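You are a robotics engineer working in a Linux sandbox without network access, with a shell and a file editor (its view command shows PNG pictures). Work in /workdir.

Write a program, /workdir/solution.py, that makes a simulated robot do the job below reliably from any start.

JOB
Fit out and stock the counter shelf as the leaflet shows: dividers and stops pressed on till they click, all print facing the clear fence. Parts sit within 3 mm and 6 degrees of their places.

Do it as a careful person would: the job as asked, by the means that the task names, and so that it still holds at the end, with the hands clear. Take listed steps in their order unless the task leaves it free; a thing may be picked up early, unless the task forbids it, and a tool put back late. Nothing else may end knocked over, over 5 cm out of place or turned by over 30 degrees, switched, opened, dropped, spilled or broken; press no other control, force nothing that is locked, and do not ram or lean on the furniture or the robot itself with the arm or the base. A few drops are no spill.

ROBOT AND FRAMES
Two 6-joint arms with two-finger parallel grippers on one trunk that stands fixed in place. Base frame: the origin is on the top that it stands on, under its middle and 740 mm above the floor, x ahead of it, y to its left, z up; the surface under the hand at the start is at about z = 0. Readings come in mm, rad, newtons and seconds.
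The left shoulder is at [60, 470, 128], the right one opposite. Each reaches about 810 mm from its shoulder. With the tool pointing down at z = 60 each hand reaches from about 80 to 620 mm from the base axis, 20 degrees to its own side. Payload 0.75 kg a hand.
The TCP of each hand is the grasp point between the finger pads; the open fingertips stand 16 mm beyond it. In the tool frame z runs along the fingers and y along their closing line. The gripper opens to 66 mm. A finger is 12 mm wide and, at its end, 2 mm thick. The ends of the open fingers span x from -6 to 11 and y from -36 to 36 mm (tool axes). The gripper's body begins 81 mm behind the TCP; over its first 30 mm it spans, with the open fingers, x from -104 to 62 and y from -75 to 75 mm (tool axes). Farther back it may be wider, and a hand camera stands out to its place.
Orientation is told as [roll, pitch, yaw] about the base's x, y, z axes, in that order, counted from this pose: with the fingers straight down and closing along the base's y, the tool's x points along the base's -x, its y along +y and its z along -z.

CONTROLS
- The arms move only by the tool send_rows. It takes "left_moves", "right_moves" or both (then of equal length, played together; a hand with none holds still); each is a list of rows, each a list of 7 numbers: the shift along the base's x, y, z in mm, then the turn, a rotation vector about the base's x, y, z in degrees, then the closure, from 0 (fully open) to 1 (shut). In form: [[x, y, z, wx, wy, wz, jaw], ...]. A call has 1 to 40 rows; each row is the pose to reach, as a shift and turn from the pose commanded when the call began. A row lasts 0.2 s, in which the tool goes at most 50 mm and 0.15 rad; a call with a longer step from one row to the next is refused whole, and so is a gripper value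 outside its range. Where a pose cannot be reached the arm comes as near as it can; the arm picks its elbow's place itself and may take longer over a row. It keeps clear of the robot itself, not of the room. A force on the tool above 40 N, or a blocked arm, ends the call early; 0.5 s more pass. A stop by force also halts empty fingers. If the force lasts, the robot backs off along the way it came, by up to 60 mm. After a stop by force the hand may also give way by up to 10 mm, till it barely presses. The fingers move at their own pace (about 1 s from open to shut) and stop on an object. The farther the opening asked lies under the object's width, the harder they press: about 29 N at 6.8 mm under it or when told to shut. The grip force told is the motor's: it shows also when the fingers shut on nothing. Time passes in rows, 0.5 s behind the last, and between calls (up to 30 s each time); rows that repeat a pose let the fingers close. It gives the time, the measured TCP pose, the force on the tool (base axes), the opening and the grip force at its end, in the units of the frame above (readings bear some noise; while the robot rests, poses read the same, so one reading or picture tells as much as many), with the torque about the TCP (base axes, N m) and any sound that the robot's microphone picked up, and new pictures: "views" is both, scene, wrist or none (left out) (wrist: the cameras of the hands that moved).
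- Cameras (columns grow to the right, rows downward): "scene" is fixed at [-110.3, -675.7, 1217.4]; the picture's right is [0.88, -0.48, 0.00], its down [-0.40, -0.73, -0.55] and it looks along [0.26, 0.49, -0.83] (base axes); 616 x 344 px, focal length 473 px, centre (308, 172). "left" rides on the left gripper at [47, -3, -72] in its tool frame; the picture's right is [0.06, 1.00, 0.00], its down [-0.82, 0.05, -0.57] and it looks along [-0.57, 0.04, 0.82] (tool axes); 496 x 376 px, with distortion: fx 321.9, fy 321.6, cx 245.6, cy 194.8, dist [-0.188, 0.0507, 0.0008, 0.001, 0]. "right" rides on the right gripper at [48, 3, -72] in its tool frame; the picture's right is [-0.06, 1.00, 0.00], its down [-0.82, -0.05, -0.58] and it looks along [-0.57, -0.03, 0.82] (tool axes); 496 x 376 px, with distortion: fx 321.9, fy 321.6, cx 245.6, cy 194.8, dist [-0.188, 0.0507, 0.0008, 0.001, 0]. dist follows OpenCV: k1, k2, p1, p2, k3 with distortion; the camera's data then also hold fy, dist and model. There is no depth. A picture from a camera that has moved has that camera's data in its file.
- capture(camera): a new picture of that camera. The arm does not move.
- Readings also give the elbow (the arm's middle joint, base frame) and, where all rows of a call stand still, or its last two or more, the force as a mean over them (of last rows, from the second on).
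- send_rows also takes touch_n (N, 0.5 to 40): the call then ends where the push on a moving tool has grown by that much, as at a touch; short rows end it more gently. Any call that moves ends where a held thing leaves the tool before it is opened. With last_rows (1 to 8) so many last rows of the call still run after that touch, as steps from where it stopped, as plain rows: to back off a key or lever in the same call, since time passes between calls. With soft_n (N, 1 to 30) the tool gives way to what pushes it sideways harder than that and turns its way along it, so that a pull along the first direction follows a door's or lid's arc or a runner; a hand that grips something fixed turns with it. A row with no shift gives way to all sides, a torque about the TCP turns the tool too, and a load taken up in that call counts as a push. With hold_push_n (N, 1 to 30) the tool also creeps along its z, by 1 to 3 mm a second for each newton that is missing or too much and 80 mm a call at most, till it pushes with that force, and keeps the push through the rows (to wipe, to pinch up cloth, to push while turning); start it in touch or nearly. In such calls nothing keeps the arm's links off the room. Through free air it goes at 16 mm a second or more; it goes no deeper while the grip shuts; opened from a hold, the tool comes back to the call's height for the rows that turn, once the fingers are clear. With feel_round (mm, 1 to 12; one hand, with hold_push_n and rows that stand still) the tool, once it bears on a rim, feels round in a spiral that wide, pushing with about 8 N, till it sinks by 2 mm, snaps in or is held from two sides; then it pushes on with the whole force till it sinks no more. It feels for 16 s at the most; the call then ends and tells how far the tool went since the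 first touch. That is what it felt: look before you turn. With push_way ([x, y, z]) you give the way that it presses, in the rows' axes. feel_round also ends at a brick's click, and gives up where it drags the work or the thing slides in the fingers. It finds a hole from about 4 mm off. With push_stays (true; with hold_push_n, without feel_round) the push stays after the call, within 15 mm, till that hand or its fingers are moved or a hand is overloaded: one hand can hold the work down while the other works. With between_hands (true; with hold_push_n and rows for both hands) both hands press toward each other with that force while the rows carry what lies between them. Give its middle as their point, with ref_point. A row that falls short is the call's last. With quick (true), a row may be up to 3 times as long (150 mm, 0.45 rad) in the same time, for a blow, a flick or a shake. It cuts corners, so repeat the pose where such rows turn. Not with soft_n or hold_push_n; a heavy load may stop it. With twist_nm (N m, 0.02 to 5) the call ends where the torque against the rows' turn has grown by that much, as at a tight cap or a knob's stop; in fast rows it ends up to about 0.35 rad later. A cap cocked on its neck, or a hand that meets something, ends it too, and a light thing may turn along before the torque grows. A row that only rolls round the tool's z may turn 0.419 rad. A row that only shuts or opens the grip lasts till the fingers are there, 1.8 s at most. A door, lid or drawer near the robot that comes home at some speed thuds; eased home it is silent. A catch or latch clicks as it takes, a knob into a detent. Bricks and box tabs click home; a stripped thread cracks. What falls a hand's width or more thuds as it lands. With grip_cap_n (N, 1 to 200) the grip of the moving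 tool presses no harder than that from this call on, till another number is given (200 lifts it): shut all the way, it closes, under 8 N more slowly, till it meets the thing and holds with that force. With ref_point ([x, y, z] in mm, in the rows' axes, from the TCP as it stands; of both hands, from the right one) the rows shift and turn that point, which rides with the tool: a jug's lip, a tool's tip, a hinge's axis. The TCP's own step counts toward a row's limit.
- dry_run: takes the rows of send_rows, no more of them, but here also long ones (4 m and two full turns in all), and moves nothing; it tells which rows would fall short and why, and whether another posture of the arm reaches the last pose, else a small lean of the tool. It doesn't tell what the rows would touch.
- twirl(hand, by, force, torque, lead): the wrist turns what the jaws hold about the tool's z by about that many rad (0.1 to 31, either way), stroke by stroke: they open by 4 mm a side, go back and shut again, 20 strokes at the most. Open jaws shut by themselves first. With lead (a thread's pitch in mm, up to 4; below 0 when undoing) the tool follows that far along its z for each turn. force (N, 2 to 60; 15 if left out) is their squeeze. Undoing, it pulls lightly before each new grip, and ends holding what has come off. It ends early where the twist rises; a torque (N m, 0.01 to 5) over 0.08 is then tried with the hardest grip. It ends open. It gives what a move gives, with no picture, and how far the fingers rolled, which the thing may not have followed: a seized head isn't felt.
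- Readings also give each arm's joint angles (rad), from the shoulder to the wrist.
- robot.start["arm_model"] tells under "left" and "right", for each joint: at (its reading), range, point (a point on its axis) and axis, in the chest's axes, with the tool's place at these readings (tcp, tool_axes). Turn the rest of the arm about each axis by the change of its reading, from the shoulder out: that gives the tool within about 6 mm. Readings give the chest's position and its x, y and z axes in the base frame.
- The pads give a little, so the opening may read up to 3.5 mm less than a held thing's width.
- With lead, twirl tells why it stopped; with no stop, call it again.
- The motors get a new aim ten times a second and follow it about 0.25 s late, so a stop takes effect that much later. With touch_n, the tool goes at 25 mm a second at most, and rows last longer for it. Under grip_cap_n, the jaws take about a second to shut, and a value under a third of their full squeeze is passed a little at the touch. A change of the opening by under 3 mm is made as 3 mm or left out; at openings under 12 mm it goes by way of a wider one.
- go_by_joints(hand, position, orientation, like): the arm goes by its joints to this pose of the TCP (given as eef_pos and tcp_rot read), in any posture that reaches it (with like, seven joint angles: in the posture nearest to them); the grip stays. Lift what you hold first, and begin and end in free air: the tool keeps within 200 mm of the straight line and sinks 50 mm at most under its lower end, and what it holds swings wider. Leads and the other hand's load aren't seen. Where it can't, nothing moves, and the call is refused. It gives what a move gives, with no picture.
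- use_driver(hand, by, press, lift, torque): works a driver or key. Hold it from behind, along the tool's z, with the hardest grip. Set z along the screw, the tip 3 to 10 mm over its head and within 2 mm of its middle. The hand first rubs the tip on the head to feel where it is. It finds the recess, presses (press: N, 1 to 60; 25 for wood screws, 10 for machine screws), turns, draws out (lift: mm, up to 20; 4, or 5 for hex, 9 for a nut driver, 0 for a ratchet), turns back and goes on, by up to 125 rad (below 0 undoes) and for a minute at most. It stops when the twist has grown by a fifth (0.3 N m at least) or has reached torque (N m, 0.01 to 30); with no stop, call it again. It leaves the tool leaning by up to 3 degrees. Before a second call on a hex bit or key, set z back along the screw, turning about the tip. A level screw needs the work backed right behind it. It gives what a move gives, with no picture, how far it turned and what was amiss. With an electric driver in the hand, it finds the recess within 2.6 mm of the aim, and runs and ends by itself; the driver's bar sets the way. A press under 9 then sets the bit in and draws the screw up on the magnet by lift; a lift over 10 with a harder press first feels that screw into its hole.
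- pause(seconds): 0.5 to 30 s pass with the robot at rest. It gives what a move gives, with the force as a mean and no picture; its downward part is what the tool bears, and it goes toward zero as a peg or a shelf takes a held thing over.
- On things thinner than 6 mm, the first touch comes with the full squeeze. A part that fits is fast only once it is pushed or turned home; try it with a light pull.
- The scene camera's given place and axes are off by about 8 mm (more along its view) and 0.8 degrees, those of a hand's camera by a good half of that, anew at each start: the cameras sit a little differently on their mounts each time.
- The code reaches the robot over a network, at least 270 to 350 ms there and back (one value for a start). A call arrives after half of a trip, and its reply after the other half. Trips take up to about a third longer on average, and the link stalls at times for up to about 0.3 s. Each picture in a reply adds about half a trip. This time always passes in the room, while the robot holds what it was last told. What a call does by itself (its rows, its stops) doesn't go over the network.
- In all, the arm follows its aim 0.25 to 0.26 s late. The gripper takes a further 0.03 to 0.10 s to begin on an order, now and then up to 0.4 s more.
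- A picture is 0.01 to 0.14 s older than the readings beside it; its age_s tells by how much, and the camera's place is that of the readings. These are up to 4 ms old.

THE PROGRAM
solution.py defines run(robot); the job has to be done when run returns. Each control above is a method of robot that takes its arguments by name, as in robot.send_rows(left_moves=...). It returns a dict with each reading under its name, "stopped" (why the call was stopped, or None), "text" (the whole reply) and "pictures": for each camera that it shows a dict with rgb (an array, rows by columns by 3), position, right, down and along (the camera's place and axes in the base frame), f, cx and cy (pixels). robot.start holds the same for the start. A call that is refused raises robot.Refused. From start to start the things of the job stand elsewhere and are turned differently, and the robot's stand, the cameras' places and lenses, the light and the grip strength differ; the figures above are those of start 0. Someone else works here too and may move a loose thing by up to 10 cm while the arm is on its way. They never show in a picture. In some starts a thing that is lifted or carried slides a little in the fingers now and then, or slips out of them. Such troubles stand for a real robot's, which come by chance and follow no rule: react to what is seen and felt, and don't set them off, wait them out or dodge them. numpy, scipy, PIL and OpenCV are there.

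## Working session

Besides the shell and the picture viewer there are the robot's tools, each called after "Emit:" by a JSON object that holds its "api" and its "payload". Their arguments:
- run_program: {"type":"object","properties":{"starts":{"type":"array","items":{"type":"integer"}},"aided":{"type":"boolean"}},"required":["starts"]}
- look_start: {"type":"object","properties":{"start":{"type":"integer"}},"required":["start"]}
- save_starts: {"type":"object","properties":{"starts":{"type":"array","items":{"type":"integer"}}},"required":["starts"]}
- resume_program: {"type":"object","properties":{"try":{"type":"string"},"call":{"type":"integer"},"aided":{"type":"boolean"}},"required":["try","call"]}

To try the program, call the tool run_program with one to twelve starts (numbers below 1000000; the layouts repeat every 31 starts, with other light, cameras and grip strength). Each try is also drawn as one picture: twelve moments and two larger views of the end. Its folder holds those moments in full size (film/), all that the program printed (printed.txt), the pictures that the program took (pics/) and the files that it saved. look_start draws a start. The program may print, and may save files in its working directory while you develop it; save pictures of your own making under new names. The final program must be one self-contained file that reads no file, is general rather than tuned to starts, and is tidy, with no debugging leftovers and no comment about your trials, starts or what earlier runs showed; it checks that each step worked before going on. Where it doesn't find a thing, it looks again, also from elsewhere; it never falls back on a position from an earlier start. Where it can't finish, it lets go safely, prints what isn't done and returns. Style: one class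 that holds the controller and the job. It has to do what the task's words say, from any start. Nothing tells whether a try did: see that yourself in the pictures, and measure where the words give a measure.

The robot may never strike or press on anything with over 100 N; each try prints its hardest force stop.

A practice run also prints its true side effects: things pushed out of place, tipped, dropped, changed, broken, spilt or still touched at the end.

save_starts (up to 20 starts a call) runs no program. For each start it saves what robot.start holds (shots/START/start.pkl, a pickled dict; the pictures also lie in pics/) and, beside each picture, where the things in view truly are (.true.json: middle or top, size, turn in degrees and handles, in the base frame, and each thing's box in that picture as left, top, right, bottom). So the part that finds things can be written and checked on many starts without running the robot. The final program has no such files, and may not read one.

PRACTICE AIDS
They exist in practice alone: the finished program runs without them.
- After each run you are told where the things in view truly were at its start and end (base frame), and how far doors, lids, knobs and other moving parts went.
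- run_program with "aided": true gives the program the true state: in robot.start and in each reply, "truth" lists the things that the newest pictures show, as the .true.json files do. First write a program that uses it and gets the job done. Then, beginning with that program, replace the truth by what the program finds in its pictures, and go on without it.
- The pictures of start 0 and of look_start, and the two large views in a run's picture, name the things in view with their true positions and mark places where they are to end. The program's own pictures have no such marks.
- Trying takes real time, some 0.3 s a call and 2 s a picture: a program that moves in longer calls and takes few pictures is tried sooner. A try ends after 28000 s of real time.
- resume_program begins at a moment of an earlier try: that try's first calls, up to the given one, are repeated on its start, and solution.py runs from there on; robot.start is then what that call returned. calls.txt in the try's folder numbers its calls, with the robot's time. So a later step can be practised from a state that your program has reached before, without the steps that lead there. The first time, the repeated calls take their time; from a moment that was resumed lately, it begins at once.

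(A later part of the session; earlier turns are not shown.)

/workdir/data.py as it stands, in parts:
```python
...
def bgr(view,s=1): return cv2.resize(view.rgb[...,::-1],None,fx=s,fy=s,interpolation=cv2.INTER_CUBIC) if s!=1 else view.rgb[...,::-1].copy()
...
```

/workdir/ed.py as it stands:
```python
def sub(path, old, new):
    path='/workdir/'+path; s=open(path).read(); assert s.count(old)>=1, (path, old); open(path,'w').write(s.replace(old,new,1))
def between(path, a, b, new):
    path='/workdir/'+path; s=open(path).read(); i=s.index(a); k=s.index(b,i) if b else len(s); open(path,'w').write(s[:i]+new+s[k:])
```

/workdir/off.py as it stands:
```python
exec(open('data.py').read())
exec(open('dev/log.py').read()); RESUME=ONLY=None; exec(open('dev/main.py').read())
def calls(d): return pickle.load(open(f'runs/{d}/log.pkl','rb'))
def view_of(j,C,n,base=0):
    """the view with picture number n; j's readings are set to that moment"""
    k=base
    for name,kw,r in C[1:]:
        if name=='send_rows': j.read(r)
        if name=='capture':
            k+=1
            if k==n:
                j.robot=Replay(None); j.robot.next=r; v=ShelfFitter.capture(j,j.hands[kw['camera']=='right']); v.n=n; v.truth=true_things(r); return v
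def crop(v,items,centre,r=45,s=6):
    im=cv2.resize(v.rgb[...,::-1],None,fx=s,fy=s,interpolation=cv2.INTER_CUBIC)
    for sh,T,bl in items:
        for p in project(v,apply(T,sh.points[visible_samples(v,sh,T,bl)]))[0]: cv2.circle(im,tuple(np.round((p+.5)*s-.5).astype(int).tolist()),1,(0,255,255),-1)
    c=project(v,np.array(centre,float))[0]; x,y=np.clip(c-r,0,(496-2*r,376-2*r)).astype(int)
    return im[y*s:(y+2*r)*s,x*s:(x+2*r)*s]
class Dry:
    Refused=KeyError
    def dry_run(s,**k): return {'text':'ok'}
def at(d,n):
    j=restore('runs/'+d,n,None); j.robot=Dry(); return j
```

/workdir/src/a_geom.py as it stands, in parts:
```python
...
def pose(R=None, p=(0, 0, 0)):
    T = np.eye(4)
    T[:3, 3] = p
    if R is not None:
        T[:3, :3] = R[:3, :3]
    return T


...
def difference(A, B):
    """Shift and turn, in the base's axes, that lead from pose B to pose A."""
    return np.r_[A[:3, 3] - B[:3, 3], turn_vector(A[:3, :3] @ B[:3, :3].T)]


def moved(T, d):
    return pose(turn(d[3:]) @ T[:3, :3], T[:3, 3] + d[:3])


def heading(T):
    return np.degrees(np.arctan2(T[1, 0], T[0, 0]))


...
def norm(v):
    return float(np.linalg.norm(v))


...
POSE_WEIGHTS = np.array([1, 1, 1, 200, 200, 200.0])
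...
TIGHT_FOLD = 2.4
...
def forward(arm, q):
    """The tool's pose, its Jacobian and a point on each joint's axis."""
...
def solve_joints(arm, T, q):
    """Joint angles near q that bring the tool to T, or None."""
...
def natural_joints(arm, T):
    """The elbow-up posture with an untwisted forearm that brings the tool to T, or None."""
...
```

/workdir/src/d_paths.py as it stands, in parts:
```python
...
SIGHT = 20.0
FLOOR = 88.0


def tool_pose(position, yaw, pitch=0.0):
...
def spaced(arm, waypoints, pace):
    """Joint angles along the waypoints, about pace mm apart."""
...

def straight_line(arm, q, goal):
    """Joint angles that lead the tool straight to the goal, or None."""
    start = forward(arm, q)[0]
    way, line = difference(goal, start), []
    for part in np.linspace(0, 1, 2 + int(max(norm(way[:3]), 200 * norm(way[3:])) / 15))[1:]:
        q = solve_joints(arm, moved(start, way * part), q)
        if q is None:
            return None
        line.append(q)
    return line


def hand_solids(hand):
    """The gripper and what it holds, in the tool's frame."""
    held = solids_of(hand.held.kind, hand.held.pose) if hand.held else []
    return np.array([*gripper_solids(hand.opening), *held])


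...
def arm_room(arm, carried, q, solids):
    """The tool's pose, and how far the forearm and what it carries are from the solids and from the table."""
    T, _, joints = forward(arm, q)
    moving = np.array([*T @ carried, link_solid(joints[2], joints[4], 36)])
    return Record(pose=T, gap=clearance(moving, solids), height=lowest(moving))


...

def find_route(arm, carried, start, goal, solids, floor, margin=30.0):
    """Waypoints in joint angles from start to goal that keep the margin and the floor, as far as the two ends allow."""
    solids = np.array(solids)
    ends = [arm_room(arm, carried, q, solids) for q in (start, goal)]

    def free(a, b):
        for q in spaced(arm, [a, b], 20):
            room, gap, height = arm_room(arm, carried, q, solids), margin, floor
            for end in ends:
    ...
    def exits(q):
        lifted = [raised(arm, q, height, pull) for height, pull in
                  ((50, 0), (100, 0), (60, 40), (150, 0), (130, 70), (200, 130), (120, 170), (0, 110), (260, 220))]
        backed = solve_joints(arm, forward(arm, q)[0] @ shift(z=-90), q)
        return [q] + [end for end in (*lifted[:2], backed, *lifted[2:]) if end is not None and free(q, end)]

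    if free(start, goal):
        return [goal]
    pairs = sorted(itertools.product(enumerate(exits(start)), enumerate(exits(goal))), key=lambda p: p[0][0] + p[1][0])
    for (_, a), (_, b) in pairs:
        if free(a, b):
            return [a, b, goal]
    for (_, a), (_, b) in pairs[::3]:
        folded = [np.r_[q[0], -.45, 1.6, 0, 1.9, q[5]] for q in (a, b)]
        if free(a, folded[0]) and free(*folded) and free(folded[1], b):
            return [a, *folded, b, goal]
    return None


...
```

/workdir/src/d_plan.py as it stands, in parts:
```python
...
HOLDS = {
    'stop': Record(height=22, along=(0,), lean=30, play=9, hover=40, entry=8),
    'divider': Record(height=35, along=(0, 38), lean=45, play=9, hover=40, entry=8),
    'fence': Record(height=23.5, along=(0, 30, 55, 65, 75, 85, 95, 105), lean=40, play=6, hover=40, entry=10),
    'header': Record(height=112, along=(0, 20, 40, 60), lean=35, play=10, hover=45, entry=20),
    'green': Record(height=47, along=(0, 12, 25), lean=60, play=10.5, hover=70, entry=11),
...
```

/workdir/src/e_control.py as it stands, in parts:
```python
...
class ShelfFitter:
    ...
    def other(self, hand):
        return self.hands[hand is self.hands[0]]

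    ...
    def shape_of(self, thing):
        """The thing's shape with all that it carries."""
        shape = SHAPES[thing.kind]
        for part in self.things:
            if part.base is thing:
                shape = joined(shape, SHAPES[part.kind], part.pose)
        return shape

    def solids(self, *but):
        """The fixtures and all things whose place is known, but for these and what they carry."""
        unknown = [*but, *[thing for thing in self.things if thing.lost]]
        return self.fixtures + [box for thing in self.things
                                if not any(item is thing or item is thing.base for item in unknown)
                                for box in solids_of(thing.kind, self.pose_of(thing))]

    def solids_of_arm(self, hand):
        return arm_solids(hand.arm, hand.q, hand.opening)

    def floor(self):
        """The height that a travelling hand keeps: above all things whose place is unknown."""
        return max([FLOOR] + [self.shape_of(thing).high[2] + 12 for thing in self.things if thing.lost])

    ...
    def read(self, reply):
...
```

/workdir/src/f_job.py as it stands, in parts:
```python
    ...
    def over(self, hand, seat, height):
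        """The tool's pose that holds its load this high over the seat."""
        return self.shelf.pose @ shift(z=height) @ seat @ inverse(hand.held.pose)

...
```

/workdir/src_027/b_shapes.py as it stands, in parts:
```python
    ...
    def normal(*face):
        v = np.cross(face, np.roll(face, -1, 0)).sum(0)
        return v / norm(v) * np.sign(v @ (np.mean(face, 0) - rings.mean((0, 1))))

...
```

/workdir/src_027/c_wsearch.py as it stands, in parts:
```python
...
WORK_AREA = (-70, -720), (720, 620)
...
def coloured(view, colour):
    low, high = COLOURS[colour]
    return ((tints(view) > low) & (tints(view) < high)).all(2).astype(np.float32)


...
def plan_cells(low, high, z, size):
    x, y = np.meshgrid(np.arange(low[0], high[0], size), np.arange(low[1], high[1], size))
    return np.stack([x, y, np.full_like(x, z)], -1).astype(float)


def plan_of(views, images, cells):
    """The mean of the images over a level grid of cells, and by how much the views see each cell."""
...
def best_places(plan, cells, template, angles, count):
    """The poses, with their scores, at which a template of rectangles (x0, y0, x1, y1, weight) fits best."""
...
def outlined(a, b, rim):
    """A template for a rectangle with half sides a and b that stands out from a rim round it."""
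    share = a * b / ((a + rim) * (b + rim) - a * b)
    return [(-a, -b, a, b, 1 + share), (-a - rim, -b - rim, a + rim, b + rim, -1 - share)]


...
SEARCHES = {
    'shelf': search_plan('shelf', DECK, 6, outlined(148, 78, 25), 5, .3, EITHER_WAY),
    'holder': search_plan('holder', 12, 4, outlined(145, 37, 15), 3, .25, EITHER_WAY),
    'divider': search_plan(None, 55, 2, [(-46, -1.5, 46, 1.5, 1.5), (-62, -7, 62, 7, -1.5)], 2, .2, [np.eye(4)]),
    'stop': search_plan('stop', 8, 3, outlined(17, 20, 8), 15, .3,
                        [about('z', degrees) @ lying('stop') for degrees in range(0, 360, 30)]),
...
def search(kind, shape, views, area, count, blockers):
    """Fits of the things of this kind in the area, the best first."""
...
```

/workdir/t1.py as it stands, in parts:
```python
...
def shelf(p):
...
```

```bash
cd /workdir && grep -v "refit\|register\|glide\|settle " runs/034_start2/say.txt | cut -c1-120 | head -110
```

```text
survey() #1130 t1478 r0
== header #1130
  read_print(header) #1130 t1478 r0
plan(header) -> way(0.2 rightg(x0 c0.1) > rightg(x0 c0.1))
pick_up(right header g(x0 c0.1)) #1150 t1491 r8
insert(right [ 0 67 18]) #1160 t1516 r13
  measure None [ -0.1  65.5 139.9] [2.2 0.3 0.3] true [ -0.4  65.8 140. ] yaw 0 tilt 2
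    measure view147 [ -3.6  68.6 112.8] [0.3 0.9 0.1] true [ -2.2  68.4 113. ] yaw 0 tilt 1
   side 1 2.2986066375671563 2.3326302124803218
      settled [-94.4  -0.5  30.4] [85.4 -0.6 23. ] [-1.   0.9 -1.2]
      bear [-98.1   0.1  31. ] [81.6  0.  21.3] [-0.2 -0.2 -0.4]
      bear [-100.2    0.2   30.5] [79.4 -0.2 19.2] [-0.2  0.5  0.3]
      bear [-100.8    1.2   27.8] [78.8  0.3 16.4] [-0.2  0.8  0.6]
      bear [-101.4    1.6   25.1] [78.2  0.7 13.4] [0.6 0.7 1.1]
      wall [-101.4    1.6   25.1] [78.2  0.7 13.4] [0.6 0.7 1.1]
      level [-86.9   1.   10.3] [93.1  2.1 10.4] [-1.7  3.1  4.4]
    measure view149 [-2.2 66.9 96.1] [-0.   5.9 -0. ] true [-0.6 67.2 97. ] yaw 0 tilt 6
      RESULT [-98.7   0.2  20.2] [80.3  0.2  1.6] [-1.7  3.1  4.4]
  enter(right [ 0 67 18] view147) -> False
    measure view151 [  3.1  69.3 114.9] [ 1.4 -0.   0.7] true [  4.4  67.3 115. ] yaw 1 tilt 0
   side 1 2.343603568004021 2.378040995020673
      settled [-93.9  -0.1  31.1] [85.9 -0.3 22.5] [-1.1 -1.8 -2.6]
      bear [-98.    0.2  31.8] [81.7  0.4 20.7] [-0.5 -0.2  0.6]
      bear [-99.1  -0.4  31.4] [80.5 -0.  19.4] [ 0.5 -1.8  3.5]
      bear [-98.7  -1.2  30.8] [80.9 -0.9 18.8] [ 1.5 -0.8  4.7]
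      bear [-96.1  -1.   29.4] [83.6 -1.  18.7] [ 0.6 -0.4  4. ]
      bear [-95.4  -0.1  28.9] [84.3 -0.4 18.5] [ 0.3 -0.3  5.8]
      bear [-95.8   0.2  28.8] [83.9 -0.1 18.4] [ 0.7 -0.7  4.9]
      bear [-95.4   1.7  27. ] [84.3  3.  16.7] [-0.1  0.7  1.5]
      bear [-97.6   1.7  25.5] [82.   3.  13.6] [-0.8  0.2  2. ]
      wall [-92.2   1.8  21.3] [87.5  0.5 12.2] [ 1.7 -1.2  1.9]
      level [-89.4   0.6  11.3] [90.6  0.7 10.3] [ 0.1 -0.8  1.6]
    measure view153 [ 0.6 66.3 95.9] [ 0.   0.9 -0.5] true [ 2.4 66.2 97. ] yaw 0 tilt 1
      RESULT [-90.4   0.4  11.8] [89.6 -1.2  9.1] [ 0.1 -0.8  1.6]
  enter(right [ 0 67 18] view151) -> False
    measure view155 [  1.   69.1 112.7] [-0.4  0.4  0.6] true [  2.2  67.6 113. ] yaw 1 tilt 1
   side 1 2.3459877048079787 2.380413624803995
      settled [-93.8   0.4  30.5] [86.   0.1 22.9] [1.  1.2 1.3]
      bear [-97.1   0.4  29.8] [82.6  1.8 20.3] [0.2 0.8 0.5]
      bear [-99.7   0.7  28.1] [80.   2.5 16.7] [0.7 0.9 1.3]
      bear [-100.2    1.    26.2] [79.4  2.5 14.6] [ 0.6 -0.6  0.5]
      wall [-91.1   2.5  18.7] [88.5  0.8  7. ] [ 1.3 -2.7 -0.3]
      level [-88.6   1.3  12.8] [91.4  0.6 12.8] [0.9 0.8 1. ]
    measure view157 [ 0.6 67.3 98.1] [-1.   1.  -0.3] true [ 2.2 67.6 99. ] yaw 0 tilt 2
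      RESULT [-90.5  -0.1  14.1] [89.4 -1.1 11. ] [0.9 0.8 1. ]
  enter(right [ 0 67 18] view155) -> False
    measure view159 [  0.6  68.9 110.1] [1.3 0.8 0.5] true [  2.2  67.6 111. ] yaw 1 tilt 1
   side 1 2.3561513457264796 2.3905728912531394
      settled [-93.5   1.   30.6] [86.3  0.3 22.8] [-1.5 -1.2 -1.9]
      bear [-98.4  -1.2  31. ] [81.3 -1.5 20.3] [-0.4 -0.7 -0.2]
      bear [-99.6  -0.7  30.1] [80.1 -0.4 18.8] [-1.7  0.2  0.5]
      bear [-102.5    0.5   28.1] [77.1  1.1 14.9] [0.1 0.2 1. ]
      wall [-91.4   2.5  20.2] [88.3  2.3  9.8] [ 1.8 -1.8  2.5]
      level [-87.5  -0.   12.4] [92.5  0.5 12.7] [1.  0.9 1.2]
    measure view161 [ 1.2 66.5 97.7] [-1.3  1.5 -0.2] true [ 3.  67.1 99. ] yaw 0 tilt 2
      RESULT [-90.5  -1.4  14.6] [89.4 -2.1  9.8] [1.  0.9 1.2]
  enter(right [ 0 67 18] view159) -> False
    measure view163 [  1.5  68.2 110.8] [1.  0.7 0.7] true [  3.   67.1 111. ] yaw 1 tilt 1
   side 1 2.371875317161105 2.4062084367364633
      settled [-93.8   0.   31.2] [86.   0.4 22.8] [-0.6  1.   1. ]
      bear [-97.7   0.1  29.1] [82.   1.8 18.5] [0.6 1.  2. ]
      bear [-101.4    0.4   27.2] [78.2  1.9 14.8] [1.3 1.  2.1]
      wall [-90.8   1.6  22.6] [88.9 -0.7 12.2] [ 2.2 -2.4  2.7]
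      level [-86.6  -0.1  13. ] [93.4  0.4 14.1] [ 1.  -1.1  1.9]
    measure view165 [ 1.3 67.  98.5] [-1.2  1.8  0.3] true [ 3.  67.1 99. ] yaw 0 tilt 2
      RESULT [-90.8  -1.5  15.9] [89.1 -0.7 10.2] [ 1.  -1.1  1.9]
  enter(right [ 0 67 18] view163) -> False
    measure view167 [  1.4  70.3 111.2] [1.4 0.9 0.6] true [  3.3  69.3 112. ] yaw 1 tilt 1
   side 1 2.390968264640027 2.4254035643689997
      settled [-94.1  -0.8  32.1] [85.7 -1.  23.4] [ 0.2  0.  -1. ]
      bear [-97.9  -1.6  32.4] [81.8  0.1 21.8] [0.  1.2 0.2]
      bear [-101.7   -0.1   29.6] [77.9  1.6 16.7] [0.3 0.2 0.4]
      bear [-102.4    1.    27.2] [77.1  2.4 13.9] [1.1 2.  1.5]
      wall [-91.    2.   20.4] [88.7 -0.  10.3] [ 2.3 -0.2  1.2]
      level [-87.6  -0.2  14. ] [92.3 -0.6 14.6] [0.7 0.2 1.5]
    measure view169 [ 1.2 66.1 99.4] [-1.8  1.2 -0.5] true [  2.2  67.6 100. ] yaw 0 tilt 2
      RESULT [-90.3  -1.9  15.9] [89.7 -3.5 12. ] [0.7 0.2 1.5]
  enter(right [ 0 67 18] view167) -> False
  TROUBLE the header does not go home
recover() #1279 t1709 r120
Traceback (most recent call last):
  File "solution.py", line 1857, in fill
    self.advance(min(missing, key=self.pick_cost) if missing[1:] else missing[0])
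    ~~~~~~~~~~~~^^^^^^^^^^^^^^^^^^^^^^^^^^^^^^^^^^^^^^^^^^^^^^^^^^^^^^^^^^^^^^^^^
  File "solution.py", line 2000, in advance
    n=len(rec.calls)-1+rec.base; say(f'== {kind} #{n}'); dump(j,f'state{n}.pkl',rec); return adv(kind)
                                                                                             ~~~^^^^^^
  File "solution.py", line 1828, in advance
    return way.last.seat is None or self.insert(way.last.hand, way.last.seat)
                                    ~~~~~~~~~~~^^^^^^^^^^^^^^^^^^^^^^^^^^^^^^
  File "solution.py", line 1940, in g
    try: r=f(*a,**k)
           ~^^^^^^^^
  File "solution.py", line 1796, in insert
    require(False, f'the {thing.kind} does not go home')
    ~~~~~~~^^^^^^^^^^^^^^^^^^^^^^^^^^^^^^^^^^^^^^^^^^^^^
  File "solution.py", line 90, in require
    raise RuntimeError(trouble)
RuntimeError: the header does not go home

During handling of the above exception, another exception occurred:

Traceback (most recent call last):
  File "solution.py", line 2021, in run
    for k in ONLY: j.fill((k,))
                   ~~~~~~^^^^^^
  File "solution.py", line 1861, in fill
    self.recover()
    ~~~~~~~~~~~~^^
  File "solution.py", line 1940, in g
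```

```bash
cd /workdir && cat w5.py | head -30; grep -n "== red\|TROUBLE" runs/031_start3/say.txt | head -4; sed -n '/== red/,$p' runs/031_start5/say.txt | cut -c1-150 | head -40
```

```text
exec(open('off.py').read())
np.set_printoptions(precision=2)
for d,n,k in (('031_start1',433,'stop'),('031_start3',785,'red'),('031_start2',857,'green')):
    j=at(d,n); h=[h for h in j.hands if h.held][0]; w=j.plan(k)
    goal=w.meeting@inverse(h.held.pose) if w.meeting is not None else j.over(h,w.last.seat,HOLDS[k].hover)
    q=natural_joints(h.arm,goal); print(d,'q',h.q,'goal',q,goal[:3,3],'floor',j.floor())
    so=np.array(j.solids(h)+j.solids_of_arm(j.other(h)))
    if q is not None:
        for x in (h.q,q): r=arm_room(h.arm,hand_solids(h),x,so); print('  gap',r.gap,'h',r.height,r.pose[:3,3])
        print('  route',find_route(h.arm,hand_solids(h),h.q,q,so,j.floor()))
        print('  line',[(round(r.gap),round(r.height)) for r in [arm_room(h.arm,hand_solids(h),x,so) for x in spaced(h.arm,[h.q,q],50)]])
289:== red #753
297:  TROUBLE no path to the place of the red
299:== red #784
302:  TROUBLE no path to the place of the red
== red #591
  read_print(red) #591 t999 r452
    refit red v108r 0.91/149 [1.  0.7 0.2] [-0.7 -0.3 -0.1] 
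    refit red v109r 0.92/189 [-0.5  0.4  0.2] [ 0.7  0.1 -0. ] 
plan(red) -> way(0.2 rightg(x0 c0.1) > rightg(x0 c0.1))
pick_up(right red g(x0 c0.1)) #598 t1033 r461
  refit red v110r 0.98/60 [ 0.8 -0.5  1.5] [ 0.2 -0.   0.2] 
  refit red v111r 0.97/76 [-0.6 -0.2 -0.1] [ 0.3 -0.3 -0. ] 
insert(right [ 89 -33  18]) #609 t1058 r468
  refit shelf v112r 0.90/10 [-0.4  0.5 -1.1] [ 0.  -0.1  0.3] FAILED
  TROUBLE the shelf is not where it was
recover() #612 t1071 r473
  search_again(shelf False) #612 t1071 r474
  search_again(shelf True) #619 t1090 r482
== red #667
  TROUBLE the shelf was not found
recover() #667 t1205 r529
  search_again(shelf False) #667 t1205 r529
  search_again(shelf True) #673 t1215 r534
== red #721
  TROUBLE the shelf was not found
recover() #721 t1329 r578
  search_again(shelf False) #721 t1329 r578
  search_again(shelf True) #727 t1340 r583
== red #775
  TROUBLE the shelf was not found
recover() #775 t1455 r621
  search_again(shelf False) #775 t1455 r621
  search_again(shelf True) #781 t1465 r626
== red #829
  TROUBLE the shelf was not found
recover() #829 t1580 r664
  search_again(shelf False) #829 t1580 r664
  search_again(shelf True) #835 t1591 r669
== red #883
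  TROUBLE the shelf was not found
recover() #883 t1706 r712
  search_again(shelf False) #883 t1706 r712
  search_again(shelf True) #889 t1716 r717
== red #937
```

View /workdir/runs/031_start5/v112.jpg

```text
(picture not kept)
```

```bash
cd /workdir && cat > y2.py <<'E'
exec(open('off.py').read())
d='031_start5'; j=at(d,667); C=calls(d); true=j.shelf.pose.copy()
V=[view_of(j,C,n) for n in range(113,139)]
print([v.hand.name[0] for v in V], true[:3,3], heading(true))
for VV in (V[:3],V[3:]):
    spec=SEARCHES['shelf']; cells=plan_cells(*WORK_AREA,spec.height,spec.cell)
    plan,seen=plan_of(VV,[coloured(v,spec.colour) for v in VV],cells)
    print([(round(s,2),p[:2,3],round(heading(p))) for s,p in best_places(plan*(seen>.03),cells,spec.template,spec.angles,3)])
    print([(round(f.score,2),f.pose[:2,3],round(heading(f.pose))) for f in search('shelf',j.shape_of(j.shelf),VV,WORK_AREA,3,j.solids())])
    cv2.imwrite(f'v/plan{len(VV)}.png',cv2.resize(np.hstack([plan*255,np.clip(seen,0,1)*255]).astype(np.uint8),None,fx=2,fy=2))
cv2.imwrite('v/a.png',np.hstack([bgr(v) for v in V[:3]]))
E
python3 y2.py
```

```text
['l', 'l', 'l', 'l', 'l', 'l', 'l', 'l', 'l', 'l', 'l', 'l', 'l', 'l', 'l', 'l', 'l', 'l', 'l', 'l', 'l', 'l', 'l', 'l', 'l', 'l'] [ 215.9 -178.6    1.5] -143.25435503491326
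[(0.15, array([ 218., -174.]), 35), (0.14, array([  32., -576.]), 45), (0.09, array([  62., -102.]), 130)]
[]
[(0.23, array([374., 522.]), 160), (0.23, array([ 224., -174.]), 40), (0.14, array([  56., -108.]), 135)]
[]
```

View /workdir/v/a.png

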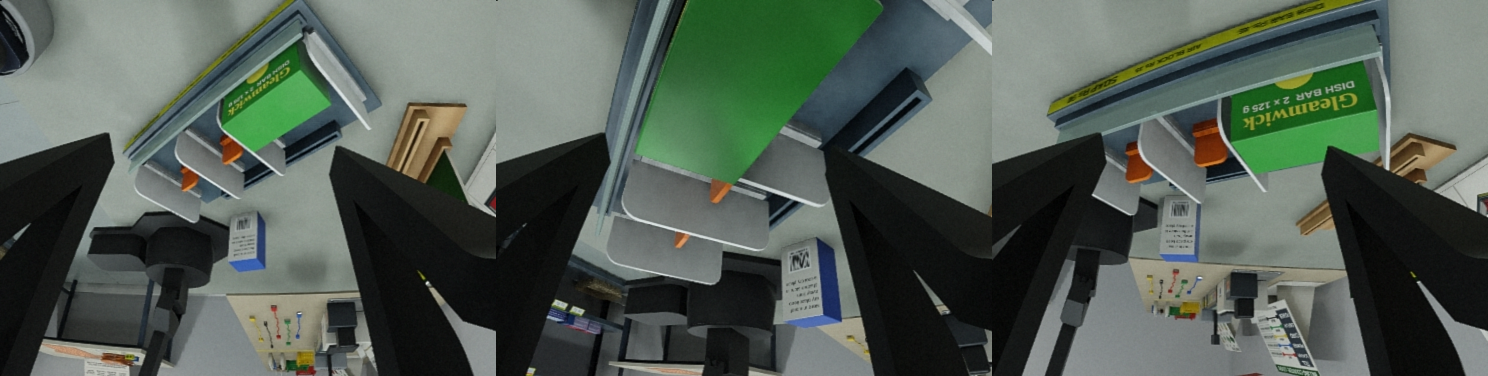

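```bash
cd /workdir && rm -rf src_034 && cp -r src src_034 && python3 - <<'E'
from ed import *
# ---- paths
between('src/d_paths.py','def straight_line','def hand_solids','''def nearest_joints(arm, T, q, slack):
    """Joint angles near q that bring the tool to T or, at the end of its reach, within the slack of it; else None."""
    exact = solve_joints(arm, T, q)
    if exact is not None:
        return exact
    near = least_squares(lambda x: difference(T, forward(arm, x)[0]) * POSE_WEIGHTS, np.clip(q, *arm.limits.T),
                         bounds=arm.limits.T, max_nfev=20)
    return near.x if norm(near.fun) < slack else None


def straight_line(arm, q, goal):
    """Joint angles that lead the tool straight to the goal, or None."""
    start = forward(arm, q)[0]
    way, line = difference(goal, start), []
    for part in np.linspace(0, 1, 2 + int(max(norm(way[:3]), 200 * norm(way[3:])) / 15))[1:]:
        q = nearest_joints(arm, moved(start, way * part), q, 5)
        if q is None:
            return None
        line.append(q)
    return line


''')
sub('src/d_paths.py','''    pairs = sorted(itertools.product(enumerate(exits(start)), enumerate(exits(goal))), key=lambda p: p[0][0] + p[1][0])
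''','''    outs, ins = exits(start), exits(goal)
    pairs = sorted(itertools.product(enumerate(outs), enumerate(ins)), key=lambda pair: pair[0][0] + pair[1][0])
''')
sub('src/d_paths.py','''            return [a, *folded, b, goal]
    return None
''','''            return [a, *folded, b, goal]
    return grow_route(arm, [[start, q] for q in outs], [[goal, q] for q in ins], free)
''')
sub('src/d_paths.py','def find_route','''def grow_route(arm, outs, ins, free):
    """Lengthens the ways out of the start and out of the goal by random steps till two of them join; or None."""
    trees, fold = (outs, ins), max(TIGHT_FOLD, outs[0][0][2], ins[0][0][2])
    for count in range(1600):
        near, far = trees[count % 2], trees[1 - count % 2]
        way = near[int(len(near) * CHANCE.random() ** .5)]
        q = np.clip(way[-1] + CHANCE.normal(size=6) * CHANCE.choice([.05, .12, .3]), *arm.limits.T)
        if q[2] <= fold and abs(q[3]) < 1.5 and free(way[-1], q):
            near.append([*way, q])
            if free(q, far[-1][-1]):
                route = [*outs[-1], *ins[-1][::-1]]
                for k in range(len(route) - 2, 0, -1):
                    if free(route[k - 1], route[k + 1]):
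                        del route[k]
                return route[1:]
    return None


def find_route''')
sub('src/d_paths.py','FLOOR = 88.0\n','FLOOR = 88.0\nCHANCE = np.random.default_rng(0)\n')
sub('src/c_wsearch.py',"outlined(148, 78, 25), 5, .3,","outlined(148, 78, 25), 5, .08,")
E
cat > y3.py <<'E'
exec(open('off.py').read())
np.set_printoptions(precision=2)
for d,n,k in (('031_start3',784,'red'),('031_start2',857,'green')):
    j=at(d,n); h=[h for h in j.hands if h.held][0]; w=j.plan(k)
    goal=j.over(h,w.last.seat,HOLDS[k].hover)
    q=natural_joints(h.arm,goal); print(d,'q',h.q,'goal',q,goal[:3,3],'floor',j.floor())
    so=np.array(j.solids(h)+j.solids_of_arm(j.other(h)))
    for x in (h.q,q): r=arm_room(h.arm,hand_solids(h),x,so); print('  gap',r.gap,'h',r.height,r.pose[:3,3])
    for _ in range(3):
        t=time.time(); R=find_route(h.arm,hand_solids(h),h.q,q,so,j.floor()); print(time.time()-t)
        if R: print('  line',[(round(r.gap),round(r.height)) for r in [arm_room(h.arm,hand_solids(h),x,so) for x in spaced(h.arm,[h.q,*R],50)]],np.array(R))
E
python3 y3.py; python3 y2.py
```

```text
031_start3 q [ 1.2  -0.25  2.12  0.    1.45 -0.07] goal [1.24 0.79 0.59 0.12 1.62 2.56] [222.27  84.8  158.27] floor 88.0
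  gap 60.0 h 79.22246645065687 [ 145.49 -249.06  148.69]
  gap 14.993439918345093 h 88.82294086898915 [222.27  84.77 158.26]
1.1025850772857666
  line [(60, 128), (60, 134), (60, 139), (60, 143), (60, 148), (60, 153), (60, 156), (60, 159), (60, 162), (60, 166), (60, 169), (60, 172), (60, 175), (60, 178), (60, 182), (60, 181), (60, 180), (60, 179), (60, 179), (60, 178), (60, 177), (60, 144), (45, 114), (15, 89)] [[ 1.2  -0.29  1.98  0.01  1.62 -0.08]
 [ 1.33  0.68  0.55  0.09  1.38  2.89]
 [ 1.24  0.79  0.59  0.12  1.62  2.56]]
0.7159595489501953
  line [(60, 128), (60, 177), (60, 226), (60, 227), (60, 225), (60, 223), (60, 221), (60, 219), (60, 217), (60, 217), (60, 216), (60, 217), (60, 218), (60, 215), (60, 212), (60, 208), (60, 205), (60, 202), (60, 199), (60, 198), (60, 197), (60, 167), (60, 139), (42, 116), (31, 100), (15, 89)] [[ 1.2  -0.27  1.63  0.    1.96 -0.09]
 [ 1.33  0.74  0.55  0.43  1.04  2.49]
 [ 1.24  0.79  0.59  0.12  1.62  2.56]]
0.5289895534515381
  line [(60, 128), (60, 178), (60, 226), (60, 230), (60, 230), (60, 229), (60, 228), (60, 227), (60, 225), (60, 221), (60, 218), (60, 214), (60, 209), (60, 205), (60, 200), (60, 195), (60, 188), (60, 180), (60, 171), (53, 162), (28, 135), (15, 89)] [[ 1.2  -0.27  1.63  0.    1.96 -0.09]
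 [ 1.22  0.69  0.55  0.18  1.62  2.55]
 [ 1.24  0.79  0.59  0.12  1.62  2.56]]
031_start2 q [-0.    0.58  1.03  0.01  1.59  2.52] goal [ 0.79 -0.37  2.2   0.03  1.34  1.74] [ 224.79 -293.43  152.13] floor 88.0
  gap 36.98193081889052 h 66.54960049264932 [ 569.62 -466.04  131.71]
  gap 15.000070778201533 h 88.01845350791687 [ 224.79 -293.43  152.13]
0.25980329513549805
  line [(60, 102), (60, 135), (60, 169), (60, 203), (60, 238), (60, 252), (60, 246), (60, 239), (60, 229), (50, 219), (60, 207), (55, 193), (43, 178), (52, 162), (60, 145), (55, 127), (35, 108), (15, 88)] [[-0.39  0.49  0.55  0.19  1.76  2.33]
 [ 0.79 -0.37  2.2   0.03  1.34  1.74]]
0.3933591842651367
  line [(60, 97), (60, 128), (60, 164), (60, 202), (60, 244), (60, 288), (60, 333), (60, 336), (60, 340), (60, 343), (60, 349), (60, 355), (60, 361), (60, 366), (60, 359), (60, 332), (60, 305), (60, 278), (60, 252), (60, 226), (60, 201), (53, 177), (60, 153), (58, 130), (36, 109), (15, 88)] [[-0.38  0.31  0.55 -0.28  1.03  2.17]
 [ 0.79 -0.37  2.2   0.03  1.34  1.74]]
0.37694883346557617
  line [(60, 110), (60, 151), (60, 194), (53, 208), (37, 216), (47, 222), (60, 226), (60, 228), (60, 226), (60, 222), (60, 214), (60, 202), (60, 187), (60, 166), (58, 127), (15, 88)] [[-0.15  0.5   0.71  0.13  1.75  2.38]
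 [ 0.84 -0.57  2.07  0.18  1.45  1.86]
 [ 0.79 -0.37  2.2   0.03  1.34  1.74]]
['l', 'l', 'l', 'l', 'l', 'l', 'l', 'l', 'l', 'l', 'l', 'l', 'l', 'l', 'l', 'l', 'l', 'l', 'l', 'l', 'l', 'l', 'l', 'l', 'l', 'l'] [ 215.9 -178.6    1.5] -143.25435503491326
[(0.15, array([ 218., -174.]), 35), (0.14, array([  32., -576.]), 45), (0.09, array([  62., -102.]), 130)]
[(np.float64(0.59), array([ 213.6, -175.9]), -143), (np.float64(0.12), array([  31.7, -586.5]), -138), (np.float64(0.06), array([  63.9, -101.9]), -51)]
[(0.23, array([374., 522.]), 160), (0.23, array([ 224., -174.]), 40), (0.14, array([  56., -108.]), 135)]
[(np.float64(0.58), array([ 216.5, -173.6]), -143), (np.float64(0.07), array([375.6, 522.9]), 160), (np.float64(0.05), array([  58.5, -108.7]), -45)]
```

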